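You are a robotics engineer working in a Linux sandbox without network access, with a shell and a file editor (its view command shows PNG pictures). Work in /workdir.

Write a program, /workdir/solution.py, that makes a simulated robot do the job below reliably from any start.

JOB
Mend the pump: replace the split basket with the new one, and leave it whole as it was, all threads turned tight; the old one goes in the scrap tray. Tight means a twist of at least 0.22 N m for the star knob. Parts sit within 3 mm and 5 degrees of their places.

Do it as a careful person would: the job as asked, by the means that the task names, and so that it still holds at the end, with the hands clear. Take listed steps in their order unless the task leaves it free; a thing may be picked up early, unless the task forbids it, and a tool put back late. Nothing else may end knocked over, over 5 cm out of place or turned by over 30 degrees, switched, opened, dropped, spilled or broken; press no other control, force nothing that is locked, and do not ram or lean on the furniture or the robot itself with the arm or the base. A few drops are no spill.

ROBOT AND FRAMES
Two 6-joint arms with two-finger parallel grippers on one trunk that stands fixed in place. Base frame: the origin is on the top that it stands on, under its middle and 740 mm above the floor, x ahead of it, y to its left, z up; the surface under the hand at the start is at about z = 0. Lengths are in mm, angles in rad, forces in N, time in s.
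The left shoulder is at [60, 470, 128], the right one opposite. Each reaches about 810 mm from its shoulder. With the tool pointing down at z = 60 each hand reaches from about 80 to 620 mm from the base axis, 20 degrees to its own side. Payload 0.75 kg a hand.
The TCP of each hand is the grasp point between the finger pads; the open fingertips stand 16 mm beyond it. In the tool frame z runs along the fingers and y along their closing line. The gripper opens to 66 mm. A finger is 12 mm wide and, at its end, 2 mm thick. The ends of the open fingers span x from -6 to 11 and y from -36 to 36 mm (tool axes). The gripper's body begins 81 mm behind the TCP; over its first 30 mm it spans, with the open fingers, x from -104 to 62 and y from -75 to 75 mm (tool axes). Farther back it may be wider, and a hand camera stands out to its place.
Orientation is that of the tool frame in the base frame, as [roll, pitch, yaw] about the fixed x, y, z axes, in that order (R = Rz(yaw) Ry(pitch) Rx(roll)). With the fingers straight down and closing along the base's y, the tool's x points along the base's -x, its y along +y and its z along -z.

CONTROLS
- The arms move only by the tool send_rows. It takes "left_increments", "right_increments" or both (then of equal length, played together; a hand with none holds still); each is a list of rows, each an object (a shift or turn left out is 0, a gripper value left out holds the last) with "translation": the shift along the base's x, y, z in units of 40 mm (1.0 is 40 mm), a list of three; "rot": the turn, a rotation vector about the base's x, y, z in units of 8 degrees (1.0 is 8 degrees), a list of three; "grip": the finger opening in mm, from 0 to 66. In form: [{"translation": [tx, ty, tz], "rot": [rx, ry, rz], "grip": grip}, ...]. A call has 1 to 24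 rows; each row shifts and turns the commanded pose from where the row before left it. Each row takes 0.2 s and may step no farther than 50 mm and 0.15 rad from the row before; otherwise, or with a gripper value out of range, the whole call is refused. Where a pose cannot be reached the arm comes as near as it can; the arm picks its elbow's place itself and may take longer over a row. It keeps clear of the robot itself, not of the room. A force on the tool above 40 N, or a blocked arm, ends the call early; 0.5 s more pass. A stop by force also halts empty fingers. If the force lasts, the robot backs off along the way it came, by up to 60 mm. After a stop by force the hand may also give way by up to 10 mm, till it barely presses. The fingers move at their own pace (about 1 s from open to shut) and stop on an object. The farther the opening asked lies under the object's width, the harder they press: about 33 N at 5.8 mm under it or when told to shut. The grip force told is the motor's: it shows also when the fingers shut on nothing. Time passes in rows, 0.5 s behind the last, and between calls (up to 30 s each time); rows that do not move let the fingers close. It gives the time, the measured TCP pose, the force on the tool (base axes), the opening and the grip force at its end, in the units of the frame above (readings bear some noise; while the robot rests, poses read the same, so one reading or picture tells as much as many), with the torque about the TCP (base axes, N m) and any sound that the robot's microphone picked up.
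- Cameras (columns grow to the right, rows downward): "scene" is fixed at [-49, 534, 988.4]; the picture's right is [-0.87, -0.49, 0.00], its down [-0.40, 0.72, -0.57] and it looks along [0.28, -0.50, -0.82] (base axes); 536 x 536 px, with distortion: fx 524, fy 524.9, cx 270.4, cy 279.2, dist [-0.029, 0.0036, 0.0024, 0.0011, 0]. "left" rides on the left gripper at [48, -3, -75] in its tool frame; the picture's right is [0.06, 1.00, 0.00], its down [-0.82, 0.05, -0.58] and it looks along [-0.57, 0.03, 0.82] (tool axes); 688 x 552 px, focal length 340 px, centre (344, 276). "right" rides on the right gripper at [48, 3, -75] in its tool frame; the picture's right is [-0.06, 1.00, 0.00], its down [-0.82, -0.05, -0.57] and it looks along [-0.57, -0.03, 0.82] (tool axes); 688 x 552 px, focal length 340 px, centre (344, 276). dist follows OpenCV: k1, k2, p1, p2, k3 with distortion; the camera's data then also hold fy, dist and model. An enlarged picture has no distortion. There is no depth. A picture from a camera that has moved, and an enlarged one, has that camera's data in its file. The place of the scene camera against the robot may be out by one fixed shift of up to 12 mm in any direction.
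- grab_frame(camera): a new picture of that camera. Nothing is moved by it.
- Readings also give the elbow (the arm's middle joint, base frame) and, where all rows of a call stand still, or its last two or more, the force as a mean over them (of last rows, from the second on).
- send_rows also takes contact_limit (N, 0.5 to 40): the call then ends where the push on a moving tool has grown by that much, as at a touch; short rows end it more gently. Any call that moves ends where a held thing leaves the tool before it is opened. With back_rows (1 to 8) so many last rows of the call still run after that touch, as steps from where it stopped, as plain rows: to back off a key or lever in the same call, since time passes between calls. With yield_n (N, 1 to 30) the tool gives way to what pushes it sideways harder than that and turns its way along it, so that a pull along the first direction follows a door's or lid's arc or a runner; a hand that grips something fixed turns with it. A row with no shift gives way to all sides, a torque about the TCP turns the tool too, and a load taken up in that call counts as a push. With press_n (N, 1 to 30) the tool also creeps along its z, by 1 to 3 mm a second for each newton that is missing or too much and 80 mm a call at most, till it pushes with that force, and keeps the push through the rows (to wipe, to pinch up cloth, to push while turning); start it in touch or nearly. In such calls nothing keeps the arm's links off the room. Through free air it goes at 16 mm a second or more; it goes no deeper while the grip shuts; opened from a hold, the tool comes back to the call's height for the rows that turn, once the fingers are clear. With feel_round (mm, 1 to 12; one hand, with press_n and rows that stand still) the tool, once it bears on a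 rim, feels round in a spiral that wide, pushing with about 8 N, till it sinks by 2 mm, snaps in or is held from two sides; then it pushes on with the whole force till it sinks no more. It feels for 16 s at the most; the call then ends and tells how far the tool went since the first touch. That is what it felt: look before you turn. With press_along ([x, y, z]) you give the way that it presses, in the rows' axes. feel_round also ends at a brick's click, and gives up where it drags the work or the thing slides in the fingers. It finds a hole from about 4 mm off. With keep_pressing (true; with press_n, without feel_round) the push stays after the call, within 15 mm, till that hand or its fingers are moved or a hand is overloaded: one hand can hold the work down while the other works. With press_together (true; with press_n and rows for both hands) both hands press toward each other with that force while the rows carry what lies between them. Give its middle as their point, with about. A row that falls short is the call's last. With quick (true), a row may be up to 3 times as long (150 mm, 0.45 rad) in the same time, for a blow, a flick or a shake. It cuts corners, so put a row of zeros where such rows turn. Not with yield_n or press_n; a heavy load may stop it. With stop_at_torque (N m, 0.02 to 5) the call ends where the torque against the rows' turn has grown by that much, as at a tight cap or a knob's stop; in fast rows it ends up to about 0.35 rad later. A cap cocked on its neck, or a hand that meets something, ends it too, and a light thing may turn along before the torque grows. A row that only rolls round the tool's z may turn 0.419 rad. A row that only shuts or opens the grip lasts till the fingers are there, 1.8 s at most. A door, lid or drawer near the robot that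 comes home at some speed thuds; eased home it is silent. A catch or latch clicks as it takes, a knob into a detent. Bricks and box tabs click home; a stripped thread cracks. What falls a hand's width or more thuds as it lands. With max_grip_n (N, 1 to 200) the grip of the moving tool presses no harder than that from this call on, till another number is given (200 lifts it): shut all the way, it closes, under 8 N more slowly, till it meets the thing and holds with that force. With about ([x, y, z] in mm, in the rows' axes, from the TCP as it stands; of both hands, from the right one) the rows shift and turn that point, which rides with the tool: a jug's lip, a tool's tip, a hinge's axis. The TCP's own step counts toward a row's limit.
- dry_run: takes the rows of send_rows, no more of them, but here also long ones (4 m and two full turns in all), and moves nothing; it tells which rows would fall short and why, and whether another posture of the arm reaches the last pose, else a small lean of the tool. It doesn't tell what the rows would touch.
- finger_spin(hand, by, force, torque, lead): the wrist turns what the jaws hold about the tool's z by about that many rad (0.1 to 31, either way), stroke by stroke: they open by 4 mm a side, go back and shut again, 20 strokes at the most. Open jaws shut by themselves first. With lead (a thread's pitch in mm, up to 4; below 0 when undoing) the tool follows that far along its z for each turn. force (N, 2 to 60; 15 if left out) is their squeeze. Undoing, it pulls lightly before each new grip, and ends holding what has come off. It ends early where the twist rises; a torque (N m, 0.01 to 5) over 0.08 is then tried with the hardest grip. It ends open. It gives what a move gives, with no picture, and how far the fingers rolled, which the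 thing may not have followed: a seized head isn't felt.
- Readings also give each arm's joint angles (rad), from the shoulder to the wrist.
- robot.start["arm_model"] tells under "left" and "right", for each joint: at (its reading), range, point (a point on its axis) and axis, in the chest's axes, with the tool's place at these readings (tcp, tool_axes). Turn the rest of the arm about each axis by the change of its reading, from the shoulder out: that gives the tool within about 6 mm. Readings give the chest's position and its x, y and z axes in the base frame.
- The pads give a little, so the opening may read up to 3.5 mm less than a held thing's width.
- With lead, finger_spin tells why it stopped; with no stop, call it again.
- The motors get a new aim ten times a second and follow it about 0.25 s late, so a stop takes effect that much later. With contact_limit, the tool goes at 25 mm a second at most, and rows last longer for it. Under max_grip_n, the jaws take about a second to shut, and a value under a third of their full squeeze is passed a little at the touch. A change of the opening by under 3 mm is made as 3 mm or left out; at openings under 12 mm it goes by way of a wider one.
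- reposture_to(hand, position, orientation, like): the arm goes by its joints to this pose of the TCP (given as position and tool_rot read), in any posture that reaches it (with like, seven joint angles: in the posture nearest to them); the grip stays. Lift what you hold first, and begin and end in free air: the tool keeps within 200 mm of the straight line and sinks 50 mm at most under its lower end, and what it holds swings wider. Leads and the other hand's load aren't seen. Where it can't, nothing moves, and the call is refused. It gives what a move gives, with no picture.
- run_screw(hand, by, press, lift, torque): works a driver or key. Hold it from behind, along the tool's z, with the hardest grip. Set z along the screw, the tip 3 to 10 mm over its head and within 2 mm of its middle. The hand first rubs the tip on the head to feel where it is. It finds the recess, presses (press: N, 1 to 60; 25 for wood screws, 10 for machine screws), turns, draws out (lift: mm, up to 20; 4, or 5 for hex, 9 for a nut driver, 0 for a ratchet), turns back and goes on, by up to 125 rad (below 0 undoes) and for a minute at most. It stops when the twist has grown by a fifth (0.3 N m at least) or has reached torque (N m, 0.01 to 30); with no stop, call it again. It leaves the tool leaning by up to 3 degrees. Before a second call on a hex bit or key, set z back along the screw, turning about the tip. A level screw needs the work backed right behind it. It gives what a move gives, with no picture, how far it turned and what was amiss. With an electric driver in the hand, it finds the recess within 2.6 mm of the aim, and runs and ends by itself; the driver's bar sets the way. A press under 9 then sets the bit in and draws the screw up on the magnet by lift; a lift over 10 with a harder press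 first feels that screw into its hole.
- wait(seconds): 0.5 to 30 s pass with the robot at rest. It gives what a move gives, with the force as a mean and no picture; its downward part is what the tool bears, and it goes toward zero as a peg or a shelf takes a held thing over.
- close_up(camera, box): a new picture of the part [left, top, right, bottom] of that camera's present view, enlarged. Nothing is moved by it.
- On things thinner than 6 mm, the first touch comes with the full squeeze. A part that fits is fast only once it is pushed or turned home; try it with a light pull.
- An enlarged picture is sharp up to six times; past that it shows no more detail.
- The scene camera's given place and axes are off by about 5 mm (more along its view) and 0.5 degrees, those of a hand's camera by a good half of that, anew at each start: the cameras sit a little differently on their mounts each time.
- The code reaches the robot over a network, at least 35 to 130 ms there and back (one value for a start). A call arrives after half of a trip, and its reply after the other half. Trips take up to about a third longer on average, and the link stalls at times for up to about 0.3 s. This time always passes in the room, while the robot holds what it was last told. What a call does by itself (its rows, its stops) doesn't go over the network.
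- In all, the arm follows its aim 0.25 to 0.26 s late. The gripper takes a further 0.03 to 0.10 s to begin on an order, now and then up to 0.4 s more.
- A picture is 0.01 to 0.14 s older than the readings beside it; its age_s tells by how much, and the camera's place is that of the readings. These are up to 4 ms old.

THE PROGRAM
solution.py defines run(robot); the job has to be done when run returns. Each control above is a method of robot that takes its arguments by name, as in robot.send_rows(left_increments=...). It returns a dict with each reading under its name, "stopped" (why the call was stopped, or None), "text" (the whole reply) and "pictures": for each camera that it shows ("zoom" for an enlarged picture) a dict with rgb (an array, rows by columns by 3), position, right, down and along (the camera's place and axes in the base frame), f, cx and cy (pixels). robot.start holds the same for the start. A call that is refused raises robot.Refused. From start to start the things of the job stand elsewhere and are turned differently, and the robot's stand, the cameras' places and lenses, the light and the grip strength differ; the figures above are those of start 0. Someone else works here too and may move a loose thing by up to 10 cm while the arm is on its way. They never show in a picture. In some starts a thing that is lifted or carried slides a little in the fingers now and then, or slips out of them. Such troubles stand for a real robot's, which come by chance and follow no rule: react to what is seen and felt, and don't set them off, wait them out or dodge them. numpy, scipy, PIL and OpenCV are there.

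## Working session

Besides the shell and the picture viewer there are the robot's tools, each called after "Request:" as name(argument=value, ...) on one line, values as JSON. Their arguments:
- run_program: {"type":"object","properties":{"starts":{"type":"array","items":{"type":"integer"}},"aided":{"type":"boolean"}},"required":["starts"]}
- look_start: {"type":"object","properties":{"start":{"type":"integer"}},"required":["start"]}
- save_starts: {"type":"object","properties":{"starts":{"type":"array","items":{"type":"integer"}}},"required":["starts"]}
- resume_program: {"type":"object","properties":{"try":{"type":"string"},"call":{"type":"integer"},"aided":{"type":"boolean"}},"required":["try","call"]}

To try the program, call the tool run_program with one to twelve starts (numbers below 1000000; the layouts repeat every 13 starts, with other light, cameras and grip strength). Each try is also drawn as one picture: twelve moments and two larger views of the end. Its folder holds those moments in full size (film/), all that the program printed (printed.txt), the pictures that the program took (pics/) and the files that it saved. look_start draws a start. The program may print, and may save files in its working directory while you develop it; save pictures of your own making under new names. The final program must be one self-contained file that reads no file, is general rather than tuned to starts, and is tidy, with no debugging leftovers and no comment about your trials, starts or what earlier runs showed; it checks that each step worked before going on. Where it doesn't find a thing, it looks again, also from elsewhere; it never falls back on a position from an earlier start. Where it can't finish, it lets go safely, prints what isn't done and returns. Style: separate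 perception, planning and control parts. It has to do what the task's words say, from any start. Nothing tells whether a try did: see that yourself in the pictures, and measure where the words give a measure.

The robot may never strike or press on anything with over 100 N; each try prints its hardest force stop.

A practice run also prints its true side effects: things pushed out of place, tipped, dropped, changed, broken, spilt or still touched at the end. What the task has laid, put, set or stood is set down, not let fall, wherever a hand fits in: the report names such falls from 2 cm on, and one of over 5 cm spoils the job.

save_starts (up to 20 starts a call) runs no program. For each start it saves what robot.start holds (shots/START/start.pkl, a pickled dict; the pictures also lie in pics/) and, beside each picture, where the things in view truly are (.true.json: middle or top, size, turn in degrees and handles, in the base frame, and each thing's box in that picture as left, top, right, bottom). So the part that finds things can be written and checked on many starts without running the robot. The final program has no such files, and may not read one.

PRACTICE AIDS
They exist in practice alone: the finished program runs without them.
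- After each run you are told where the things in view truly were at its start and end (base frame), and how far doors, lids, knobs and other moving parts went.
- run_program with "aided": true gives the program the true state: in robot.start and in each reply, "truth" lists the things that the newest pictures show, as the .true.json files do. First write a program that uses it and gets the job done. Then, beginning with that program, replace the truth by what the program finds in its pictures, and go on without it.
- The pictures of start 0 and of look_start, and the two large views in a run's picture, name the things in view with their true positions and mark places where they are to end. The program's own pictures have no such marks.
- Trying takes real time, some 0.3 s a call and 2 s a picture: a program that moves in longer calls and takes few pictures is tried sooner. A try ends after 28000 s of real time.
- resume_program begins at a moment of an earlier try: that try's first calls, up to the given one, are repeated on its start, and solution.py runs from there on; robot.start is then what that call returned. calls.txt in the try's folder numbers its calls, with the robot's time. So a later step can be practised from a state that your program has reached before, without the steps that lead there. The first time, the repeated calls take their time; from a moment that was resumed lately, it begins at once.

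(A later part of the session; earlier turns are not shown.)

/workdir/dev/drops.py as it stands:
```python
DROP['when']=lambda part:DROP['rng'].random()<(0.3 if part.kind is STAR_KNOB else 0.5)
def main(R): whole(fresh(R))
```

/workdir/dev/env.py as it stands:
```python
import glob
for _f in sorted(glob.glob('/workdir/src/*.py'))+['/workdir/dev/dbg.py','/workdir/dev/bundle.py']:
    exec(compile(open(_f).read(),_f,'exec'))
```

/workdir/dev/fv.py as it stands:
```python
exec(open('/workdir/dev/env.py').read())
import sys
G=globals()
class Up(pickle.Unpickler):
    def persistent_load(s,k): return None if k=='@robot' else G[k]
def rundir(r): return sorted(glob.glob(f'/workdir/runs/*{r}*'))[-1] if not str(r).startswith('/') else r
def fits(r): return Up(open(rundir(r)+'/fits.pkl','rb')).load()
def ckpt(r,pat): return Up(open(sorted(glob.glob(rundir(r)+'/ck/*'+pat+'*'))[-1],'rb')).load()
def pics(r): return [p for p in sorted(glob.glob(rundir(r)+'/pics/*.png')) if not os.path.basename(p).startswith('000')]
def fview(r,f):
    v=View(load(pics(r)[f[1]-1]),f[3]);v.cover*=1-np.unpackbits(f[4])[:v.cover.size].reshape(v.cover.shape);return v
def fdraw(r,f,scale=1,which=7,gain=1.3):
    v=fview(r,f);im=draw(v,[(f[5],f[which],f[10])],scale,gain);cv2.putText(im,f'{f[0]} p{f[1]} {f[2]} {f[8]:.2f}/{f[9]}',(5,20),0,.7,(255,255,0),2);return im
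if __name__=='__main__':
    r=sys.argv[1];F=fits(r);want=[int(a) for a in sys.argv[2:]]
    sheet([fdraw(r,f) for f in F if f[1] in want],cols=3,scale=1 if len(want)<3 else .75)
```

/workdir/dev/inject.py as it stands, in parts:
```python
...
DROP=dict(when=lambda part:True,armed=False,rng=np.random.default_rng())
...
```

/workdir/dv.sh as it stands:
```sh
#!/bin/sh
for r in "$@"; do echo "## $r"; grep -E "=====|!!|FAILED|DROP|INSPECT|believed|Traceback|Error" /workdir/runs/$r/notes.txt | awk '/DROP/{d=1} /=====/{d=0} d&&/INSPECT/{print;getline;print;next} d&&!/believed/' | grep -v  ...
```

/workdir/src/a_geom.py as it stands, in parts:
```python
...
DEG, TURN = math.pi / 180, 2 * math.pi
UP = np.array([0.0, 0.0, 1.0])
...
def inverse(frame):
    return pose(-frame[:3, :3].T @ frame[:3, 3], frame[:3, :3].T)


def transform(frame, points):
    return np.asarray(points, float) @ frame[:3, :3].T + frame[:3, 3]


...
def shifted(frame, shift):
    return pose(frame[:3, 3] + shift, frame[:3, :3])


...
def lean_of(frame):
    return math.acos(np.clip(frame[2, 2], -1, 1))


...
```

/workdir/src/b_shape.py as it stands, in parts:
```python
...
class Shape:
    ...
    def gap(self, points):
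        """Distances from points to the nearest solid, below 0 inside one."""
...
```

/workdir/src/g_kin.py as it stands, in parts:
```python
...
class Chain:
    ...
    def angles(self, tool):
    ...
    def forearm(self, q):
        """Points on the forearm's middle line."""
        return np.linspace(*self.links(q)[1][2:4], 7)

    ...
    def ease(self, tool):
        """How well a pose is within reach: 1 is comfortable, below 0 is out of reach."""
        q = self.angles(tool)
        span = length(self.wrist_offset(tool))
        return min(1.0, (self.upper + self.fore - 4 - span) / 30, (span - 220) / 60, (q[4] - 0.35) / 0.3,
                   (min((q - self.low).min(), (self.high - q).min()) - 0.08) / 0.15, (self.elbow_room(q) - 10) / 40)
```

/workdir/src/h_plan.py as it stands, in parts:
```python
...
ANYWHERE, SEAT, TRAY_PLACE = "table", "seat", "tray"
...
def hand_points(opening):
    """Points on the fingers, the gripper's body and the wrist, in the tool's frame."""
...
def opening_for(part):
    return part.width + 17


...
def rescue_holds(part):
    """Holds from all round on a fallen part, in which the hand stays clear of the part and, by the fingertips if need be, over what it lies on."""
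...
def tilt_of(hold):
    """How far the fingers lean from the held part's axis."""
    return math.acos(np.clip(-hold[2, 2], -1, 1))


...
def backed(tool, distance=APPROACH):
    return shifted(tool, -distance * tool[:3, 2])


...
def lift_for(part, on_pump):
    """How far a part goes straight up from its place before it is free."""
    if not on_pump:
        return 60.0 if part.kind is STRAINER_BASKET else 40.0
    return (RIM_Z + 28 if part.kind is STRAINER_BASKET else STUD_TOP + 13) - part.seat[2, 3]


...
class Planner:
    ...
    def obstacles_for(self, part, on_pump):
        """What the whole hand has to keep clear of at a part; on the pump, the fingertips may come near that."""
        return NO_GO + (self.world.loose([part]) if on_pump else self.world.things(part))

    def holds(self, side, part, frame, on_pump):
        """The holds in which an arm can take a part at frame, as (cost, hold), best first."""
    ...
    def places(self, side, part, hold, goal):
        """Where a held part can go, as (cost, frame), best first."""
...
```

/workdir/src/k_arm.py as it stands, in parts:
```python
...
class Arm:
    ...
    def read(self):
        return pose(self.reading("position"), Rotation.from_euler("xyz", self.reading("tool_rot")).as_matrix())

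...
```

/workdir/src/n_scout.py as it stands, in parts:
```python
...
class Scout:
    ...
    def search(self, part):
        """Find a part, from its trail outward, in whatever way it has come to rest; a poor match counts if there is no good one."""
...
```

Request:
run_program(starts=[129,130,131,132,133,134,135,136,137,138,139,140], aided=true)

```text
start 129: the program ran to its end; ended at 1389 s after 704 calls; force stops 0; side effects: none; picture: runs/033_start129/film.png
truly, at the start (base frame, mm): pool pump middle [179.0, 60.0, 117.0], turned -83.0 degrees; new basket middle [376.0, -27.0, 64.0], turned 12.0 degrees; strainer lid middle [170.0, 132.0, 184.0], turned -83.0 degrees; clamp bar middle [170.0, 132.0, 216.0], turned 7.0 degrees; star knob middle [87.0, 122.0, 237.0], turned -83.0 degrees; star knob middle [253.0, 142.0, 237.0], turned -83.0 degrees; split basket middle [170.0, 132.0, 117.0], turned -83.0 degrees; scrap tray top [400.0, 285.0, 4.0], turned -90.0 degrees; scrap tray middle [400.0, 285.0, 18.0], turned -90.0 degrees
truly, at the end (base frame, mm): pool pump middle [178.0, 60.0, 117.0], turned -83.0 degrees; new basket middle [170.0, 132.0, 117.0], turned -84.0 degrees; strainer lid middle [170.0, 133.0, 184.0], turned -92.0 degrees; clamp bar middle [169.0, 133.0, 216.0], turned -174.0 degrees; star knob middle [87.0, 123.0, 237.0], turned -33.0 degrees; star knob middle [253.0, 142.0, 237.0], turned -81.0 degrees; split basket middle [399.0, 285.0, 68.0], turned -28.0 degrees; scrap tray top [400.0, 285.0, 4.0], turned -90.0 degrees; scrap tray middle [400.0, 285.0, 18.0], turned -90.0 degrees; leaflet middle [650.0, 365.0, 133.0], turned -85.0 degrees
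truly, parts that move: garden sliding door slides from 0 (shut) to 1250 (open) mm: 1250 at the start, 1250 to 1250 on the way, 1250 at the end
real 1803 steps left 0

start 130: the program ran to its end; ended at 1545 s after 650 calls; force stops 0; side effects: none; picture: runs/033_start130/film.png
truly, at the start (base frame, mm): pool pump middle [240.0, -79.0, 117.0], turned -102.0 degrees; new basket middle [305.0, -381.0, 64.0], turned -6.0 degrees; strainer lid middle [255.0, -8.0, 184.0], turned -102.0 degrees; clamp bar middle [255.0, -8.0, 216.0], turned -12.0 degrees; star knob middle [173.0, 10.0, 237.0], turned -102.0 degrees; star knob middle [337.0, -25.0, 237.0], turned -102.0 degrees; split basket middle [255.0, -8.0, 117.0], turned -102.0 degrees; scrap tray top [300.0, 235.0, 4.0], turned -90.0 degrees; garden sliding door middle [467.0, 813.0, 394.0], slid to 1250.0 (shut 0.0, open 1250.0); scrap tray middle [300.0, 235.0, 18.0], turned -90.0 degrees; leaflet middle [529.0, 191.0, 133.0], turned -92.0 degrees
truly, at the end (base frame, mm): pool pump middle [240.0, -79.0, 117.0], turned -103.0 degrees; new basket middle [256.0, -9.0, 117.0], turned 82.0 degrees; strainer lid middle [256.0, -8.0, 184.0], turned 129.0 degrees; clamp bar middle [255.0, -7.0, 216.0], turned -13.0 degrees; star knob middle [174.0, 10.0, 237.0], turned -136.0 degrees; star knob middle [338.0, -27.0, 237.0], turned -83.0 degrees; split basket middle [301.0, 234.0, 68.0], turned -43.0 degrees; scrap tray top [300.0, 235.0, 4.0], turned -90.0 degrees; scrap tray middle [300.0, 235.0, 18.0], turned -90.0 degrees; leaflet middle [529.0, 191.0, 133.0], turned -92.0 degrees
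truly, parts that move: garden sliding door slides from 0 (shut) to 1250 (open) mm: 1250 at the start, 1250 to 1250 on the way, 1250 at the end
real 1851 steps left 0

start 131: the program ran to its end; ended at 5817 s after 895 calls; force stops 0; side effects: pump basket old on the floor; pump basket old was dropped, not set down; picture: runs/033_start131/film.png
truly, at the start (base frame, mm): pool pump middle [179.0, 27.0, 117.0], turned -92.0 degrees; new basket middle [367.0, -331.0, 64.0], turned -114.0 degrees; strainer lid middle [183.0, 100.0, 184.0], turned -92.0 degrees; clamp bar middle [183.0, 100.0, 216.0], turned -2.0 degrees; star knob middle [99.0, 103.0, 237.0], turned -92.0 degrees; star knob middle [266.0, 96.0, 237.0], turned -92.0 degrees; split basket middle [183.0, 100.0, 117.0], turned -92.0 degrees; scrap tray top [420.0, -12.0, 4.0], turned 120.0 degrees
truly, at the end (base frame, mm): 
truly, parts that move: garden sliding door slides from 0 (shut) to 1250 (open) mm: 1250 at the start, 1250 to 1250 on the way, 1250 at the end
FAILED no hand can bring the split basket to the tray
real 9476 steps left 6

start 132: the program ran to its end; ended at 513 s after 154 calls; force stops 0; side effects: pump knob on the floor; picture: runs/033_start132/film.png
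truly, at the start (base frame, mm): pool pump middle [328.0, -125.0, 117.0], turned -146.0 degrees; new basket middle [263.0, -365.0, 64.0], turned 88.0 degrees; strainer lid middle [388.0, -84.0, 184.0], turned -146.0 degrees; clamp bar middle [388.0, -84.0, 216.0], turned -56.0 degrees; star knob middle [341.0, -14.0, 237.0], turned -146.0 degrees; star knob middle [436.0, -153.0, 237.0], turned -146.0 degrees; split basket middle [388.0, -84.0, 117.0], turned -146.0 degrees; scrap tray top [400.0, 185.0, 4.0], turned -90.0 degrees; garden sliding door middle [567.0, 763.0, 394.0], slid to 1250.0 (shut 0.0, open 1250.0); leaflet middle [612.0, 310.0, 133.0], turned -92.0 degrees; scrap tray middle [400.0, 185.0, 18.0], turned -90.0 degrees
truly, at the end (base frame, mm): pool pump middle [328.0, -125.0, 117.0], turned -146.0 degrees; new basket middle [263.0, -365.0, 64.0], turned 88.0 degrees; strainer lid middle [389.0, -84.0, 184.0], turned -146.0 degrees; clamp bar middle [389.0, -84.0, 216.0], turned -55.0 degrees; star knob middle [341.0, -15.0, 237.0], turned -146.0 degrees; split basket middle [389.0, -84.0, 117.0], turned -146.0 degrees; scrap tray top [400.0, 185.0, 4.0], turned -90.0 degrees; garden sliding door middle [567.0, 763.0, 394.0], slid to 1250.0 (shut 0.0, open 1250.0); leaflet middle [612.0, 310.0, 133.0], turned -92.0 degrees
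truly, parts that move: garden sliding door slides from 0 (shut) to 1250 (open) mm: 1250 at the start, 1250 to 1250 on the way, 1250 at the end
FAILED the star knob is nowhere to be seen
real 670 steps left 10

start 133: the program ran to its end; ended at 413 s after 154 calls; force stops 0; side effects: none; picture: runs/033_start133/film.png
truly, at the start (base frame, mm): pool pump middle [199.0, -110.0, 117.0], turned -98.0 degrees; new basket middle [459.0, -138.0, 64.0], turned 78.0 degrees; strainer lid middle [209.0, -38.0, 184.0], turned -98.0 degrees; clamp bar middle [209.0, -38.0, 216.0], turned -8.0 degrees; star knob middle [126.0, -27.0, 237.0], turned -98.0 degrees; star knob middle [292.0, -49.0, 237.0], turned -98.0 degrees; split basket middle [209.0, -38.0, 117.0], turned -98.0 degrees; scrap tray top [431.0, 130.0, 4.0], turned 73.0 degrees; leaflet middle [644.0, 360.0, 133.0], turned -91.0 degrees
truly, at the end (base frame, mm): 
FAILED no hand can bring the star knob to the table
real 506 steps left 10

start 134: the program ran to its end; ended at 2972 s after 555 calls; force stops 0; side effects: pump basket was dropped, not set down; pump basket old was dropped, not set down; pump yoke was dropped, not set down; picture: runs/033_start134/film.png
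truly, at the start (base frame, mm): pool pump middle [236.0, -118.0, 117.0], turned -82.0 degrees; new basket middle [341.0, -390.0, 64.0], turned -94.0 degrees; strainer lid middle [226.0, -46.0, 184.0], turned -82.0 degrees; clamp bar middle [226.0, -46.0, 216.0], turned 8.0 degrees; star knob middle [143.0, -57.0, 237.0], turned -82.0 degrees; star knob middle [310.0, -35.0, 237.0], turned -82.0 degrees; split basket middle [226.0, -46.0, 117.0], turned -82.0 degrees; scrap tray top [400.0, 185.0, 4.0], turned -90.0 degrees; garden sliding door middle [567.0, 763.0, 394.0], slid to 1250.0 (shut 0.0, open 1250.0); leaflet middle [617.0, 316.0, 133.0], turned -88.0 degrees; scrap tray middle [400.0, 185.0, 18.0], turned -90.0 degrees
truly, at the end (base frame, mm): pool pump middle [236.0, -118.0, 117.0], turned -82.0 degrees; new basket middle [222.0, -408.0, 45.0], turned -155.0 degrees; strainer lid middle [516.0, -140.0, 26.0], turned -114.0 degrees; clamp bar middle [451.0, -23.0, 7.0], turned -154.0 degrees; star knob middle [417.0, -238.0, 15.0], turned -28.0 degrees; star knob middle [398.0, -542.0, 15.0], turned 180.0 degrees; split basket middle [403.0, 187.0, 68.0], turned -40.0 degrees; scrap tray top [400.0, 185.0, 4.0], turned -90.0 degrees; garden sliding door middle [567.0, 763.0, 394.0], slid to 1250.0 (shut 0.0, open 1250.0); leaflet middle [617.0, 316.0, 133.0], turned -88.0 degrees
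truly, parts that move: garden sliding door slides from 0 (shut) to 1250 (open) mm: 1250 at the start, 1250 to 1250 on the way, 1250 at the end
FAILED no hand can bring the new basket to the seat
real 5454 steps left 5

start 135: the program ran to its end; ended at 1156 s after 466 calls; force stops 0; side effects: pump basket old was dropped, not set down; picture: runs/033_start135/film.png
truly, at the start (base frame, mm): pool pump middle [191.0, -97.0, 117.0], turned -85.0 degrees; new basket middle [431.0, -334.0, 64.0], turned -77.0 degrees; strainer lid middle [184.0, -24.0, 184.0], turned -85.0 degrees; clamp bar middle [184.0, -24.0, 216.0], turned 5.0 degrees; star knob middle [101.0, -32.0, 237.0], turned -85.0 degrees; star knob middle [268.0, -16.0, 237.0], turned -85.0 degrees; split basket middle [184.0, -24.0, 117.0], turned -85.0 degrees; scrap tray top [400.0, 185.0, 4.0], turned -90.0 degrees; garden sliding door middle [567.0, 763.0, 394.0], slid to 1250.0 (shut 0.0, open 1250.0); scrap tray middle [400.0, 185.0, 18.0], turned -90.0 degrees
truly, at the end (base frame, mm): pool pump middle [191.0, -97.0, 117.0], turned -85.0 degrees; new basket middle [431.0, -334.0, 64.0], turned -77.0 degrees; strainer lid middle [436.0, -158.0, 26.0], turned -86.0 degrees; clamp bar middle [310.0, -85.0, 7.0], turned 100.0 degrees; star knob middle [378.0, 402.0, 15.0], turned -141.0 degrees; star knob middle [157.0, 180.0, 15.0], turned -170.0 degrees; split basket middle [230.0, 96.0, 46.0], turned -29.0 degrees; scrap tray top [421.0, 205.0, 4.0], turned -76.0 degrees; garden sliding door middle [567.0, 763.0, 394.0], slid to 1250.0 (shut 0.0, open 1250.0)
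truly, parts that move: garden sliding door slides from 0 (shut) to 1250 (open) mm: 1250 at the start, 1250 to 1250 on the way, 1250 at the end
FAILED no hand can bring the split basket to the tray
real 1634 steps left 6

start 136: the program ran to its end; ended at 5058 s after 838 calls; force stops 0; side effects: pump basket old was dropped, not set down; picture: runs/033_start136/film.png
truly, at the start (base frame, mm): pool pump middle [272.0, -103.0, 117.0], turned -85.0 degrees; new basket middle [339.0, -468.0, 64.0], turned -84.0 degrees; strainer lid middle [265.0, -30.0, 184.0], turned -85.0 degrees; clamp bar middle [265.0, -30.0, 216.0], turned 5.0 degrees; star knob middle [182.0, -38.0, 237.0], turned -85.0 degrees; star knob middle [349.0, -22.0, 237.0], turned -85.0 degrees; split basket middle [265.0, -30.0, 117.0], turned -85.0 degrees; scrap tray top [400.0, 185.0, 4.0], turned -90.0 degrees; garden sliding door middle [567.0, 763.0, 394.0], slid to 1250.0 (shut 0.0, open 1250.0); scrap tray middle [400.0, 185.0, 18.0], turned -90.0 degrees
truly, at the end (base frame, mm): pool pump middle [272.0, -103.0, 117.0], turned -85.0 degrees; new basket middle [339.0, -468.0, 64.0], turned -84.0 degrees; strainer lid middle [602.0, -458.0, 26.0], turned -178.0 degrees; clamp bar middle [500.0, -181.0, 7.0], turned 35.0 degrees; star knob middle [401.0, -321.0, 15.0], turned -7.0 degrees; star knob middle [440.0, -380.0, 15.0], turned -102.0 degrees; split basket middle [191.0, 248.0, 46.0], turned 0.0 degrees; scrap tray top [400.0, 185.0, 4.0], turned -90.0 degrees
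truly, parts that move: garden sliding door slides from 0 (shut) to 1250 (open) mm: 1250 at the start, 1250 to 1250 on the way, 1250 at the end
FAILED the split basket does not come to rest at its place
real 8343 steps left 6

start 137: the program ran to its end; ended at 2501 s after 716 calls; force stops 0; side effects: pump lid broken; picture: runs/033_start137/film.png
truly, at the start (base frame, mm): pool pump middle [278.0, -112.0, 117.0], turned -39.0 degrees; new basket middle [382.0, -446.0, 64.0], turned 80.0 degrees; strainer lid middle [222.0, -66.0, 184.0], turned -39.0 degrees; clamp bar middle [222.0, -66.0, 216.0], turned 51.0 degrees; star knob middle [169.0, -131.0, 237.0], turned -39.0 degrees; star knob middle [275.0, -1.0, 237.0], turned -39.0 degrees; split basket middle [222.0, -66.0, 117.0], turned -39.0 degrees; scrap tray top [400.0, 185.0, 4.0], turned -90.0 degrees; garden sliding door middle [567.0, 763.0, 394.0], slid to 1250.0 (shut 0.0, open 1250.0); scrap tray middle [400.0, 185.0, 18.0], turned -90.0 degrees
truly, at the end (base frame, mm): pool pump middle [278.0, -112.0, 117.0], turned -39.0 degrees; new basket middle [382.0, -446.0, 64.0], turned 80.0 degrees; clamp bar middle [624.0, -434.0, 7.0], turned 5.0 degrees; star knob middle [285.0, -338.0, 15.0], turned -38.0 degrees; star knob middle [415.0, 402.0, 15.0], turned 162.0 degrees; split basket middle [221.0, -67.0, 117.0], turned -39.0 degrees; scrap tray top [400.0, 183.0, 4.0], turned -90.0 degrees; garden sliding door middle [567.0, 763.0, 394.0], slid to 1250.0 (shut 0.0, open 1250.0)
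truly, parts that move: garden sliding door slides from 0 (shut) to 1250 (open) mm: 1250 at the start, 1250 to 1250 on the way, 1250 at the end
FAILED the strainer lid does not come to rest at its place
real 4159 steps left 7

start 138: the program ran to its end; ended at 9194 s after 1200 calls; force stops 0; side effects: pump basket on the floor; picture: runs/033_start138/film.png
truly, at the start (base frame, mm): pool pump middle [261.0, -70.0, 117.0], turned -90.0 degrees; new basket middle [76.0, -212.0, 64.0], turned 17.0 degrees; strainer lid middle [261.0, 3.0, 184.0], turned -90.0 degrees; clamp bar middle [261.0, 3.0, 216.0], turned 0.0 degrees; star knob middle [177.0, 3.0, 237.0], turned -90.0 degrees; star knob middle [345.0, 3.0, 237.0], turned -90.0 degrees; split basket middle [261.0, 3.0, 117.0], turned -90.0 degrees; scrap tray top [250.0, 235.0, 4.0], turned -90.0 degrees; leaflet middle [463.0, 339.0, 133.0], turned -87.0 degrees; garden sliding door middle [417.0, 813.0, 394.0], slid to 1250.0 (shut 0.0, open 1250.0); scrap tray middle [250.0, 235.0, 18.0], turned -90.0 degrees
truly, at the end (base frame, mm): pool pump middle [261.0, -71.0, 117.0], turned -90.0 degrees; new basket middle [865.0, -787.0, -694.0], turned 151.0 degrees; strainer lid middle [392.0, -383.0, 26.0], turned 128.0 degrees; clamp bar middle [28.0, 173.0, 7.0], turned -36.0 degrees; star knob middle [453.0, -223.0, 15.0], turned -131.0 degrees; star knob middle [91.0, 213.0, 15.0], turned 54.0 degrees; split basket middle [251.0, 233.0, 68.0], turned -50.0 degrees; leaflet middle [463.0, 339.0, 133.0], turned -87.0 degrees; garden sliding door middle [417.0, 813.0, 394.0], slid to 1250.0 (shut 0.0, open 1250.0); scrap tray middle [250.0, 235.0, 18.0], turned -90.0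 degrees
truly, parts that move: garden sliding door slides from 0 (shut) to 1250 (open) mm: 1250 at the start, 1250 to 1250 on the way, 1250 at the end
FAILED the new basket does not come to rest at its place
real 13575 steps left 5

start 139: the program ran to its end; ended at 1564 s after 754 calls; force stops 0; side effects: none; picture: runs/033_start139/film.png
truly, at the start (base frame, mm): pool pump middle [186.0, 13.0, 117.0], turned -88.0 degrees; new basket middle [383.0, -212.0, 64.0], turned -4.0 degrees; strainer lid middle [184.0, 86.0, 184.0], turned -88.0 degrees; clamp bar middle [184.0, 86.0, 216.0], turned 2.0 degrees; star knob middle [100.0, 83.0, 237.0], turned -88.0 degrees; star knob middle [268.0, 88.0, 237.0], turned -88.0 degrees; split basket middle [184.0, 86.0, 117.0], turned -88.0 degrees; scrap tray top [400.0, 285.0, 4.0], turned -90.0 degrees; scrap tray middle [400.0, 285.0, 18.0], turned -90.0 degrees
truly, at the end (base frame, mm): pool pump middle [187.0, 13.0, 117.0], turned -89.0 degrees; new basket middle [186.0, 85.0, 117.0], turned -89.0 degrees; strainer lid middle [185.0, 85.0, 184.0], turned -97.0 degrees; clamp bar middle [185.0, 86.0, 216.0], turned 1.0 degrees; star knob middle [102.0, 84.0, 237.0], turned -60.0 degrees; star knob middle [270.0, 87.0, 237.0], turned -32.0 degrees; split basket middle [400.0, 287.0, 68.0], turned -58.0 degrees; scrap tray top [400.0, 285.0, 4.0], turned -90.0 degrees; scrap tray middle [400.0, 285.0, 18.0], turned -90.0 degrees
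real 2086 steps left 0

start 140: the program ran to its end; ended at 1729 s after 818 calls; force stops 0; side effects: none; picture: runs/033_start140/film.png
truly, at the start (base frame, mm): pool pump middle [237.0, -148.0, 117.0], turned -63.0 degrees; new basket middle [296.0, -483.0, 64.0], turned -90.0 degrees; strainer lid middle [204.0, -83.0, 184.0], turned -63.0 degrees; clamp bar middle [204.0, -83.0, 216.0], turned 27.0 degrees; star knob middle [129.0, -121.0, 237.0], turned -63.0 degrees; star knob middle [280.0, -46.0, 237.0], turned -63.0 degrees; split basket middle [204.0, -83.0, 117.0], turned -63.0 degrees; scrap tray top [400.0, 185.0, 4.0], turned -90.0 degrees; garden sliding door middle [567.0, 763.0, 394.0], slid to 1250.0 (shut 0.0, open 1250.0); scrap tray middle [400.0, 185.0, 18.0], turned -90.0 degrees; leaflet middle [624.0, 262.0, 133.0], turned -86.0 degrees
truly, at the end (base frame, mm): pool pump middle [236.0, -149.0, 117.0], turned -63.0 degrees; new basket middle [204.0, -84.0, 117.0], turned 117.0 degrees; strainer lid middle [204.0, -83.0, 184.0], turned 164.0 degrees; clamp bar middle [204.0, -83.0, 216.0], turned -154.0 degrees; star knob middle [129.0, -121.0, 237.0], turned -156.0 degrees; star knob middle [279.0, -46.0, 237.0], turned -118.0 degrees; split basket middle [402.0, 186.0, 68.0], turned -69.0 degrees; scrap tray top [400.0, 185.0, 4.0], turned -90.0 degrees; garden sliding door middle [567.0, 763.0, 394.0], slid to 1250.0 (shut 0.0, open 1250.0); leaflet middle [599.0, 269.0, 133.0], turned -92.0 degrees
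truly, parts that move: garden sliding door slides from 0 (shut) to 1250 (open) mm: 1250 at the start, 1250 to 1250 on the way, 1250 at the end
real 2179 steps left 0
```

```bash
cd /workdir; N=24 W=140 ./dv.sh 033_start131 033_start132 033_start133 033_start134 033_start135
```

```text
## 033_start131
 126 DROP star knob at [249.5 217.3 216.2] v [ 100.6 77.9 -103.2]
 138 INSPECT True 0.75 fallen
 138 star knob b [ 451.2 212.8 19.2 -176.3 176.8] true [([459.0, 214.0, 15.0], -117.0, 180)]
 168 INSPECT True 0.87 fallen
 168 star knob b [304.8 361. 16.3 94.4 56.4] true [([312.0, 364.0, 16.0], 157.0, 56), ([388.0, 382.0, 15.0], -9.0, 0)]
 178 DROP star knob at [313.3 368.3 73.3] v [-3. -1.6 6.4]
 190 INSPECT True 0.87 fallen
 190 star knob b [ 302.9 429.2 17.3 -124.4 177.9] true []
 197 !! Mishap see_closely the star knob is not where it was
 204 INSPECT True 0.82 fallen
 204 star knob b [269.3 472.6 15.2 179.2 177.5] true [([277.0, 474.0, 15.0], 178.0, 180), ([388.0, 382.0, 15.0], -9.0, 0)]
 235 INSPECT True 0.90 fallen
 235 star knob b [307.2 359.6 16.8 68.6 56.5] true [([314.0, 362.0, 16.0], 6.0, 56), ([388.0, 382.0, 15.0], -9.0, 0)]
 263 INSPECT True 0.88 standing
 263 star knob b [295.5 379.9 13.4 -0.3 0. ] true [([302.0, 382.0, 15.0], 120.0, 0), ([388.0, 382.0, 15.0], -9.0, 0)]
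 276 DROP clamp bar at [227.7 141.2 326.4] v [90.1 96.2 88.5]
 287 INSPECT False 0.44 standing
 287 clamp bar b None true []
 289 INSPECT False 0.66 standing
 289 clamp bar b None true []
 291 INSPECT False 0.54 standing
 291 clamp bar b None true []
 295 INSPECT False 0.64 standing
 295 clamp bar b None true []
## 033_start132
 109 DROP star knob at [ 497.4 -299.4 247.3] v [ 34. -137.4 -90.5]
 137 INSPECT False 0.00 standing
 137 star knob b None true [([341.0, -15.0, 237.0], -146.0, 0), ([2387.0, -1025.0, -720.0], 134.0, 90)]
 140 INSPECT False 0.00 standing
 140 star knob b None true [([341.0, -15.0, 237.0], -146.0, 0)]
 151 !! Failure search the star knob is nowhere to be seen
 151 FAILED Failure('the star knob is nowhere to be seen')
## 033_start133
 122 DROP star knob at [ 359.2 -124.5 369.7] v [ 42.9 -61.9 51.4]
 134 INSPECT True 0.94 fallen
 134 star knob b [ 620. 25.9 8.6 -130. 179. ] true []
 153 !! Failure plan no hand can bring the star knob to the table
 153 FAILED Failure('no hand can bring the star knob to the table')
## 033_start134
 226 DROP clamp bar at [ 312.6 -126.7 331.9] v [ 96.5 13.6 -142.3]
 238 INSPECT True 0.93 standing
 238 clamp bar b [454.5 -22.6 7. 27. 0. ] true [([451.0, -23.0, 7.0], -154.0, 180)]
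 284 DROP split basket at [232.7 -0.3 358.6] v [ 5.4 108.1 76.9]
 296 INSPECT False 0.75 standing
 296 split basket b None true [([227.0, -46.0, 117.0], -84.0, 0)]
 299 INSPECT False 0.76 standing
 299 split basket b None true [([227.0, -46.0, 117.0], -84.0, 0)]
 303 INSPECT False 0.00 standing
 303 split basket b None true [([227.0, -46.0, 117.0], -84.0, 0)]
 306 INSPECT True 0.95 mount
 306 split basket b [231.7 -49.8 114.2 96.5 0.1] true [([227.0, -46.0, 117.0], -84.0, 0)]
 351 DROP new basket at [ 340.9 -357.1 287.8] v [-1.1 33.9 15.6]
 363 INSPECT False 0.62 standing
 363 new basket b None true [([222.0, -408.0, 45.0], -154.0, 81)]
 365 INSPECT False 0.37 standing
 365 new basket b None true [([222.0, -408.0, 45.0], -154.0, 81)]
 369 INSPECT False 0.56 standing
 369 new basket b None true [([222.0, -408.0, 45.0], -155.0, 81)]
 372 INSPECT False 0.54 standing
 372 new basket b None true [([222.0, -408.0, 45.0], -155.0, 81)]
 374 INSPECT False 0.48 standing
 374 new basket b None true [([222.0, -408.0, 45.0], -155.0, 81)]
 378 INSPECT False 0.58 standing
## 033_start135
 124 DROP star knob at [422. -57.5 259.6] v [ 83.9 -64.4 -48.5]
 138 INSPECT True 0.96 fallen
 138 star knob b [462.1 57.7 19.5 35.7 91. ] true [([102.0, -32.0, 237.0], -85.0, 0), ([458.0, 58.0, 20.0], 27.0, 90)]
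 172 INSPECT True 0.93 fallen
 172 star knob b [ 182. 164.5 17.3 -156.7 56.5] true [([102.0, -32.0, 237.0], -85.0, 0), ([177.0, 165.0, 16.0], -157.0, 56)]
 200 INSPECT True 0.89 standing
 200 star knob b [160.7 180. 13.4 10.4 0. ] true [([102.0, -32.0, 237.0], -85.0, 0), ([157.0, 180.0, 15.0], -170.0, 0)]
 240 DROP star knob at [238.9 -40.6 341.9] v [ 88.2 -7.6 -34.6]
 251 INSPECT True 0.83 fallen
 251 star knob b [375.7 -4.5 18.7 -44. 91.4] true [([370.0, -5.0, 20.0], -50.0, 90), ([157.0, 180.0, 15.0], -170.0, 0)]
 283 INSPECT True 0.78 fallen
 283 star knob b [400.6 396.1 21.4 64.2 57.9] true [([400.0, 398.0, 16.0], 66.0, 60), ([157.0, 180.0, 15.0], -170.0, 0)]
 295 DROP star knob at [392.2 404.4 76. ] v [-17.8 -1.4 -0.2]
 307 INSPECT True 0.82 fallen
 307 star knob b [ 320. 335.6 17.3 -171.6 178.6] true []
 333 INSPECT True 0.85 fallen
 333 star knob b [413.2 403. 20.8 101.5 55.6] true [([412.0, 405.0, 16.0], 102.0, 56), ([157.0, 180.0, 15.0], -170.0, 0)]
 362 INSPECT True 0.87 standing
 362 star knob b [380.1 400.8 13.4 38.9 0. ] true [([378.0, 402.0, 15.0], -141.0, 0), ([157.0, 180.0, 15.0], -170.0, 0)]
 377 DROP clamp bar at [ 323.1 -144.1 320.8] v [ 91.2 -59.4 -48.9]
 389 INSPECT True 0.97 standing
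 389 clamp bar b [314.6 -84.9 7. 99.8 0. ] true [([310.0, -85.0, 7.0], 100.0, 0)]
 434 DROP split basket at [239.7 92.7 360.2] v [ 98.7 13.1 -70.6]
 446 INSPECT True 0.84 fallen
```

```bash
cd /workdir; cat > dev/dv.py <<'EOF'
import sys,re,glob
for r in sys.argv[1:]:
    print('##',r);L=open(f'/workdir/runs/{r}/notes.txt').read().split('\n');nf=0;out=[];on=False
    for i,l in enumerate(L):
        l=re.sub(' +',' ',l).strip()
        if '=====' in l: on=False
        if 'DROP' in l: on=True;l=re.sub(r' row.* at ',' at ',l)
        if 'INSPECT False' in l: nf+=1;last=L[i+1];continue
        if 'INSPECT True' in l: l+=(' (%d false)'%nf if nf else '')+' '+re.sub(' +',' ',L[i+1]).split('believed')[1];nf=0
        elif not re.search('!!|FAILED|DROP|Traceback|leant',l) or 'held thing left' in l or (not on and '!!' in l and 0): continue
        if 'FAILED' in l and nf: l+=' (%d false) '%nf+last.split('true')[1]
        out.append(l[:165])
    n=int(__import__('os').environ.get('N',30))
    print('\n'.join(out[-n:] if __import__('os').environ.get('T') else out[:n]))
EOF
python3 dev/dv.py 033_start131 | tail -n +12; python3 dev/dv.py 033_start134 033_start136 033_start137 033_start138; N=4 T=1 python3 dev/dv.py 033_start135
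```

```text
306 INSPECT True 1.00 standing (7 false)  [212.4 292. 7. 112.2 0. ] true []
351 DROP split basket at [247.1 25.5 394.3] v [ 72.6 -55.9 16.5]
442 INSPECT True 0.69 fallen (23 false)  [261.2 17.6 96.2 -46.2 84.2] true []
527 INSPECT True 0.70 fallen (22 false)  [512.9 373.5 49.8 93.4 71.9] true []
548 !! Mishap see_closely the split basket is not where it was
630 INSPECT True 0.55 fallen (20 false)  [490.4 269.2 63.4 -39.3 58.8] true []
651 !! Mishap inspect the left hand can't get a look
679 !! Mishap inspect the left hand can't get a look
706 INSPECT True 0.60 fallen (18 false)  [480.5 156.6 68.2 -66.2 58.1] true []
710 !! Mishap see_closely the split basket is not where it was
721 !! Mishap inspect the left hand can't get a look
775 INSPECT True 0.55 fallen (15 false)  [683.3 502.2 60.5 173.9 83.2] true []
785 !! Mishap see_closely the split basket is not where it was
795 !! Mishap inspect the left hand can't get a look
875 INSPECT True 0.62 fallen (24 false)  [191.5 158.1 60.2 83.6 80.4] true []
894 !! Failure plan no hand can bring the split basket to the tray
894 FAILED Failure('no hand can bring the split basket to the tray')
## 033_start134
226 DROP clamp bar at [ 312.6 -126.7 331.9] v [ 96.5 13.6 -142.3]
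238 INSPECT True 0.93 standing  [454.5 -22.6 7. 27. 0. ] true [([451.0, -23.0, 7.0], -154.0, 180)]
284 DROP split basket at [232.7 -0.3 358.6] v [ 5.4 108.1 76.9]
306 INSPECT True 0.95 mount (3 false)  [231.7 -49.8 114.2 96.5 0.1] true [([227.0, -46.0, 117.0], -84.0, 0)]
351 DROP new basket at [ 340.9 -357.1 287.8] v [-1.1 33.9 15.6]
425 !! Mishap inspect the left hand can't get a look
442 INSPECT True 0.59 fallen (24 false)  [ 163.7 -163.4 230.1 -76.9 29.1] true [([222.0, -408.0, 45.0], -155.0, 81)]
529 !! Mishap inspect the left hand can't get a look
535 INSPECT True 0.70 fallen (23 false)  [ 230.5 -411. 40.8 -153.5 80.6] true [([222.0, -408.0, 45.0], -155.0, 81)]
554 !! Failure plan no hand can bring the new basket to the seat
554 FAILED Failure('no hand can bring the new basket to the seat')
## 033_start136
213 DROP clamp bar at [298. -61.1 314.5] v [ 80.7 -73.6 74.3]
229 INSPECT True 0.99 mount (1 false)  [271.3 -27.5 215.2 4. 2.8] true [([266.0, -30.0, 216.0], 6.0, 0)]
305 DROP split basket at [270. 72. 391.4] v [ 75.3 7.9 -60.6]
327 !! Mishap inspect the right hand can't get a look
352 !! Mishap inspect the left hand can't get a look
395 INSPECT True 0.77 fallen (23 false)  [262.6 172.7 44.5 97.7 81.7] true [([258.0, 173.0, 46.0], -73.0, 82)]
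409 DROP split basket at [205.6 220.4 120.3] v [-39.7 2.7 7.7]
439 INSPECT True 0.87 fallen (7 false)  [202.9 183.9 46. 92. 81.7] true [([198.0, 184.0, 46.0], -87.0, 82)]
453 DROP split basket at [142.8 207.8 122.7] v [-26.1 -13.3 4.1]
482 !! Mishap inspect the right hand can't get a look
551 INSPECT True 0.78 fallen (24 false)  [224.6 222.8 46.3 39. 81.8] true [([219.0, 222.0, 46.0], 34.0, 82)]
563 DROP split basket at [172.1 240.1 124.8] v [-24.5 -18.1 0.7]
662 INSPECT True 0.77 fallen (26 false)  [ 226.6 250.6 38.9 -117.7 81.2] true [([221.0, 250.0, 46.0], 66.0, 82)]
674 DROP split basket at [120.4 195.1 152. ] v [-17. -65.1 44.8]
686 INSPECT True 0.83 fallen  [ 86.2 218. 41.5 91.4 81.7] true [([78.0, 215.0, 46.0], 92.0, 82)]
703 DROP split basket at [106.1 207.1 162.2] v [-26.6 -1.7 -26.7]
791 !! Mishap inspect the right hand can't get a look
794 INSPECT True 0.72 fallen (21 false)  [ 146.2 289.1 38.1 -133.3 80.6] true [([137.0, 284.0, 46.0], -130.0, 82)]
808 DROP split basket at [136.8 232.1 159.7] v [-24.8 12.5 -27.3]
820 INSPECT True 0.81 fallen  [ 138.6 251.9 38.1 -133.9 81.6] true [([129.0, 248.0, 46.0], -132.0, 82)]
828 !! Mishap see_closely the split basket is not where it was
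835 INSPECT True 0.81 fallen  [ 198.3 249.4 37.9 -169.1 81.6] true [([191.0, 248.0, 46.0], 0.0, 82)]
835 !! Failure bring the split basket does not come to rest at its place
835 FAILED Failure('the split basket does not come to rest at its place')
## 033_start137
147 DROP star knob at [400.1 165.3 289.4] v [ 81.1 162.4 -26.4]
159 INSPECT True 0.79 fallen  [ 395.6 143.5 20.3 -107.1 55.6] true [([169.0, -131.0, 237.0], -39.0, 0), ([391.0, 146.0, 20.0], 14.0, 56)]
187 INSPECT True 0.86 standing  [421.9 397.9 13.4 40.5 0. ] true [([169.0, -131.0, 237.0], -39.0, 0), ([415.0, 402.0, 15.0], 162.0, 0)]
297 DROP strainer lid at [ 86.7 -155.2 385.7] v [-101. -106.2 50. ]
328 INSPECT True 0.81 mount (5 false)  [221.8 -70.4 184.5 0. 2.3] true []
338 !! Mishap clasp the fingers missed the strainer lid
399 INSPECT True 0.75 mount (11 false)  [223.9 -64.9 178.1 -0.2 7. ] true []
408 !! Mishap clasp the fingers missed the strainer lid
467 INSPECT True 0.67 mount (11 false)  [220.5 -72.1 180. -0. 6.5] true []
476 !! Mishap clasp the fingers missed the strainer lid
543 INSPECT True 0.79 mount (14 false)  [222.8 -68.9 179.6 -0. 2.8] true []
552 !! Mishap clasp the fingers missed the strainer lid
615 INSPECT True 0.71 mount (13 false)  [220.7 -67.8 181.6 0. 0.3] true []
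625 !! Mishap clasp the fingers missed the strainer lid
682 INSPECT True 0.74 mount (10 false)  [218. -69.8 180.4 -0.1 5.2] true []
688 !! Mishap see_closely the strainer lid is not where it was
696 INSPECT True 0.80 mount  [221.5 -67.7 180.6 0. 0.8] true []
706 !! Mishap clasp the fingers missed the strainer lid
714 INSPECT True 0.81 mount  [221.6 -67.5 180.4 -0. 0.6] true []
714 !! Failure bring the strainer lid does not come to rest at its place
714 FAILED Failure('the strainer lid does not come to rest at its place')
## 033_start138
325 DROP new basket at [ 76.6 -204.1 236.7] v [ -1.2 0.9 135.9]
337 INSPECT True 0.82 standing  [ 78.6 -192.3 63. -162.9 0. ] true [([71.0, -199.0, 64.0], 16.0, 0)]
351 DROP new basket at [194.7 -92.9 336. ] v [109.3 25.8 95.6]
440 INSPECT True 0.79 fallen (21 false)  [ 39.1 -290.5 45.7 -175. 81.5] true [([31.0, -296.0, 46.0], 6.0, 82)]
461 DROP new basket at [ 510.7 -487.3 179.5] v [0. 0. 0.]
540 INSPECT True 0.70 fallen (17 false)  [277.5 111.3 158.7 96.4 65.8] true []
617 !! Mishap inspect the right hand can't get a look
619 INSPECT True 0.70 fallen (18 false)  [278.1 113.4 158.1 -68.9 66.1] true []
624 !! Mishap see_closely the new basket is not where it was
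695 !! Mishap inspect the right hand can't get a look
702 INSPECT True 0.69 fallen (18 false)  [272.5 114.1 165.3 65.5 65.6] true []
778 INSPECT True 0.70 fallen (18 false)  [273.4 99.7 169.7 71.2 65.7] true []
783 !! Mishap see_closely the new basket is not where it was
855 !! Mishap inspect the right hand can't get a look
857 INSPECT True 0.66 fallen (19 false)  [262.3 116.3 165.2 -59. 62.7] true []
940 !! Mishap inspect the right hand can't get a look
942 INSPECT True 0.71 fallen (20 false)  [275.4 109.5 160.2 76.2 65.5] true []
947 !! Mishap see_closely the new basket is not where it was
1020 !! Mishap inspect the right hand can't get a look
1024 INSPECT True 0.72 fallen (18 false)  [318.4 445.6 44.8 -30. 72.9] true []
1033 !! Mishap see_closely the new basket is not where it was
1058 !! Mishap inspect the left hand can't get a look
1108 !! Mishap inspect the right hand can't get a look
1112 INSPECT True 0.62 fallen (19 false)  [318.6 445.7 47.8 -28.4 71.1] true []
1121 !! Mishap see_closely the new basket is not where it was
1196 !! Mishap inspect the right hand can't get a look
1198 INSPECT True 0.70 fallen (18 false)  [276.5 109.2 160.4 -1.8 65.8] true []
1198 !! Failure bring the new basket does not come to rest at its place
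1198 FAILED Failure('the new basket does not come to rest at its place')
## 033_start135
434 DROP split basket at [239.7 92.7 360.2] v [ 98.7 13.1 -70.6]
446 INSPECT True 0.84 fallen  [236. 94.5 43.8 -31.4 81.4] true [([230.0, 96.0, 46.0], -29.0, 82)]
465 !! Failure plan no hand can bring the split basket to the tray
465 FAILED Failure('no hand can bring the split basket to the tray')
```

```bash
cd /workdir; cat > /tmp/why.py <<'EOF'
exec(open('/workdir/dev/fv.py').read().split("if __name__")[0])
from collections import Counter
for r in sys.argv[1:]:
    n,J=ckpt(r,'failed');W,P=J.world,J.planner;part=J.steps[0][0];f=part.frame
    print(r,part.name,np.round(f[:3,3]),round(lean_of(f)/DEG),'cramped',part.cramped)
    H=list(rescue_holds(part));print(' rescue holds',len(H))
    for side,ch in P.chains.items():
        obs=P.obstacles_for(part,False);C=Counter();best=[]
        for hold in H:
            tool=f@inverse(hold);e=min(ch.ease(t) for t in (tool,shifted(tool,UP*lift_for(part,False)),backed(tool)))
            hand=hand_points(opening_for(part));pts=transform(tool,hand);tips=hand[:,2]>=-30;q=ch.angles(tool)
            g=(obs.gap(pts[~tips]).min(),obs.gap(ch.forearm(q)).min()-40,obs.gap(pts[tips]).min()+10,pts[~tips,2].min())
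            C['ease' if e<.3 else 'ok' if min(g)>=10 else ['body','forearm','tips','table'][int(np.argmin(g))]]+=1
            best.append((min((e-.3)*30,min(g)-10),round(e,2),np.round(g),round(tilt_of(tool@np.diag([1,1,1,1]))/DEG)))
        hs=P.holds(side,part,f,False)
        print(' ',side,dict(C),'with place',sum(bool(P.places(side,part,h,ANYWHERE)) for _,h in hs[:6]),sorted(best,key=lambda b:-b[0])[:2])
EOF
python3 /tmp/why.py 033_start133 033_start134 033_start135
```

```text
033_start133 star knob [620.  26.  22.] 179 cramped False
 rescue holds 74
  left {'ease': 74} with place 0 [(np.float64(-10.579818330863517), 0.05, array([ -1., 106.,  82.,  19.]), 35), (-34.7186502326158, -0.86, array([  7., 107.,  83.,  36.]), 27)]
  right {'ease': 74} with place 0 [(-62.7898585015049, -1.79, array([20., 13., 75., 34.]), 28), (-76.59099788675724, -2.25, array([ 9., -4., 83., 35.]), 27)]
033_start134 new basket [ 282. -445.   31.] 81 cramped False
 rescue holds 84
  left {'ease': 84} with place 0 [(-90.19169185815588, -2.71, array([-14.,   8.,  38.,   5.]), 66), (-90.95041966732776, -2.73, array([-24., -16.,  44.,   7.]), 64)]
  right {'ease': 61, 'body': 21, 'forearm': 2} with place 0 [(np.float64(-9.09156423420687), 0.05, array([ 1., 72., 26., 15.]), 54), (np.float64(-10.238517777344441), -0.03, array([-0., 87., 32., 22.]), 60)]
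033_start135 split basket [267. 149.  34.] 81 cramped True
 rescue holds 82
  left {'ease': 46, 'body': 36} with place 0 [(np.float64(-23.05676024516721), 1.0, array([-13.,  62.,  -6.,  18.]), 59), (np.float64(-24.3976654594112), 1.0, array([-14.,  66.,  -1.,  22.]), 59)]
  right {'ease': 23, 'body': 59} with place 0 [(np.float64(-23.05676024516721), np.float64(-0.26), array([-13.,   2.,  -6.,  18.]), 59), (np.float64(-26.490303300210847), np.float64(-0.58), array([-14.,  -1.,  -1.,  22.]), 59)]
```

```bash
cd /workdir; grep -n "WATCH leaflet\|leant" runs/033_start*/notes.txt | cut -c1-200; python3 dev/dv.py 033_start140 033_start129 033_start130 033_start139 | cut -c1-120; grep -l "WATCH leaflet" runs/0*/notes.txt
```

```text
runs/033_start140/notes.txt:514: 388     WATCH leaflet [624. 262. 133.] -> [599. 269. 133.] -92.0 0
## 033_start140
161 DROP clamp bar at [ 311.7 -138.3 317.9] v [ 83.2 34.7 -63. ]
173 INSPECT True 1.00 standing  [538.2 -1.2 7. 41.2 0. ] true [([538.0, -5.0, 9.0], -139.0, 179)]
260 INSPECT True 0.91 standing  [ 299.7 -480.9 63. 90.1 0. ] true [([297.0, -485.0, 64.0], -90.0, 0)]
307 DROP strainer lid at [ 522. -391.9 146. ] v [-14.7 92.9 64.1]
319 INSPECT True 0.97 standing  [ 510.1 -410.8 25.5 0. 0. ] true [([507.0, -415.0, 26.0], -125.0, 0)]
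331 DROP strainer lid at [ 500.9 -342.4 165.1] v [-27.6 99.5 77.2]
343 INSPECT True 0.96 standing  [ 507.4 -366.3 25.5 -0. 0. ] true [([504.0, -371.0, 26.0], -132.0, 0)]
387 DROP clamp bar at [387.6 -49.3 261.1] v [-122.2 -73. 119.3]
399 INSPECT True 1.00 standing  [410.7 -31. 7. 36. 0. ] true [([410.0, -35.0, 7.0], -144.0, 180)]
411 DROP clamp bar at [413.2 -29.8 194.6] v [ -5.4 -12.9 156.4]
423 INSPECT True 1.00 standing  [415.5 -27.2 7. 35.1 0. ] true []
468 DROP star knob at [ 501.4 -345.4 153.8] v [-4.3 90.6 56.6]
480 INSPECT True 0.75 fallen  [ 453.5 -323.4 17.7 -176. 179.1] true [([58.0, -202.0, 15.0], -30.0, 0), ([451.0, -327.0, 
511 INSPECT True 0.85 fallen  [ 408.6 -374.3 16.2 146.5 57.1] true [([58.0, -202.0, 15.0], -30.0, 0), ([405.0, -378.0, 1
541 INSPECT True 0.85 standing  [ 399.9 -360.1 13.4 7.9 0. ] true [([58.0, -202.0, 15.0], -30.0, 0), ([397.0, -364.0, 15
553 DROP star knob at [ 490.3 -284.2 194.9] v [-28.2 119.5 84.6]
565 INSPECT True 0.80 fallen  [ 600.5 -415. 19.8 -78.3 55.4] true [([58.0, -202.0, 15.0], -30.0, 0), ([599.0, -420.0, 16
595 INSPECT True 0.83 standing  [ 401.5 -357.9 13.4 56.2 0. ] true [([58.0, -202.0, 15.0], -30.0, 0), ([399.0, -362.0, 1
## 033_start129
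259 DROP new basket at [373.8 -47.4 195.9] v [ -9.4 -27.1 -2.5]
271 INSPECT True 0.85 fallen  [ 311.7 -140.3 43.8 175.5 81.7] true [([308.0, -143.0, 46.0], -6.0, 82)]
303 INSPECT True 0.89 standing  [381.6 -59.5 63. 142.3 0. ] true [([379.0, -61.0, 64.0], -38.0, 0)]
349 DROP strainer lid at [404.6 461.8 166. ] v [ -2.3 -87.2 52.5]
361 INSPECT True 0.97 standing  [423.5 505.5 25.5 0. 0. ] true [([419.0, 505.0, 26.0], -8.0, 0)]
373 DROP strainer lid at [426.5 505.9 152. ] v [ -0.2 -1.2 134.7]
385 INSPECT True 0.97 standing  [421.2 505.9 25.5 0. 0. ] true [([416.0, 505.0, 26.0], -9.0, 0)]
426 DROP clamp bar at [434.3 107.7 146.6] v [ 16.5 -15.8 130.2]
438 INSPECT True 1.00 standing  [427.4 113.2 7. 165.7 0. ] true [([424.0, 112.0, 7.0], -14.0, 0)]
487 DROP star knob at [283.2 263.6 291.7] v [-56.1 -62.9 126.9]
498 INSPECT True 0.92 standing  [281.7 267.5 13.4 -3.5 0. ] true [([236.0, 297.0, 15.0], -1.0, 0), ([278.0, 266.0, 15.0]
511 DROP star knob at [290.1 303.6 229.1] v [ -1.9 -94.2 140.8]
523 INSPECT True 0.88 standing  [294.5 462.7 13.4 62.3 0. ] true [([236.0, 297.0, 15.0], -1.0, 0), ([290.0, 462.0, 15.0]
## 033_start130
341 DROP strainer lid at [ 400.8 -149.1 263.8] v [-96.3 65.6 98.9]
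352 INSPECT True 0.93 standing  [ 420.1 -162.6 25.5 0. 0. ] true [([415.0, -162.0, 26.0], -128.0, 0)]
## 033_start139
76 DROP star knob at [211.7 147.1 298.9] v [-102. 111.6 -16.7]
90 INSPECT True 0.81 fallen (1 false)  [213. 139.1 187.2 32.9 2.3] true [([100.0, 83.0, 237.0], -88.0, 0), ([211.0, 142.
121 INSPECT True 0.87 standing  [ 60.1 199.6 13.4 57.3 0. ] true [([100.0, 83.0, 237.0], -88.0, 0), ([58.0, 202.0, 15.0]
194 DROP clamp bar at [314.2 80.2 331.5] v [ 59.9 -18.7 -24.7]
206 INSPECT True 1.00 standing  [365.4 -35.2 7. 86.6 0. ] true [([366.0, -31.0, 7.0], 87.0, 180)]
283 DROP new basket at [ 363.9 -121. 241.1] v [-30.2 93.9 67.1]
295 INSPECT True 0.85 standing  [ 409.9 -200.6 63. 122.9 0. ] true []
308 DROP new basket at [ 418.1 -178.1 248.1] v [ 13.1 15.9 125.1]
319 INSPECT True 0.84 fallen  [ 475.6 -113.2 45. 144.5 81.2] true []
349 INSPECT True 0.85 standing  [259.8 525.9 63. 104.3 0. ] true []
394 DROP strainer lid at [425.5 508.6 151.2] v [ -0.8 0.8 134.6]
406 INSPECT True 0.91 standing  [419.5 500.3 25.5 0. 0. ] true []
418 DROP strainer lid at [422.1 507.6 179.6] v [-11.9 -0.6 136.4]
430 INSPECT True 0.89 standing  [423. 501.5 25.5 0. 0. ] true []
442 DROP strainer lid at [422.4 447.3 223.4] v [ -6.6 -110.6 45.9]
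454 INSPECT True 0.96 standing  [424.1 457.8 25.5 0. 0. ] true []
467 DROP strainer lid at [426. 464.6 147.6] v [ -7.6 0.9 100.8]
479 INSPECT True 0.94 standing  [422.8 458.5 25.5 -49.1 0. ] true []
522 DROP clamp bar at [367.6 -31.3 126.6] v [ -1.1 2.2 134.9]
535 INSPECT True 1.00 standing  [367.8 -33.1 7. 85.5 0. ] true []
runs/021_start21/notes.txt
runs/030_start99/notes.txt
runs/032_start117/notes.txt
runs/032_start126/notes.txt
runs/033_start140/notes.txt
```

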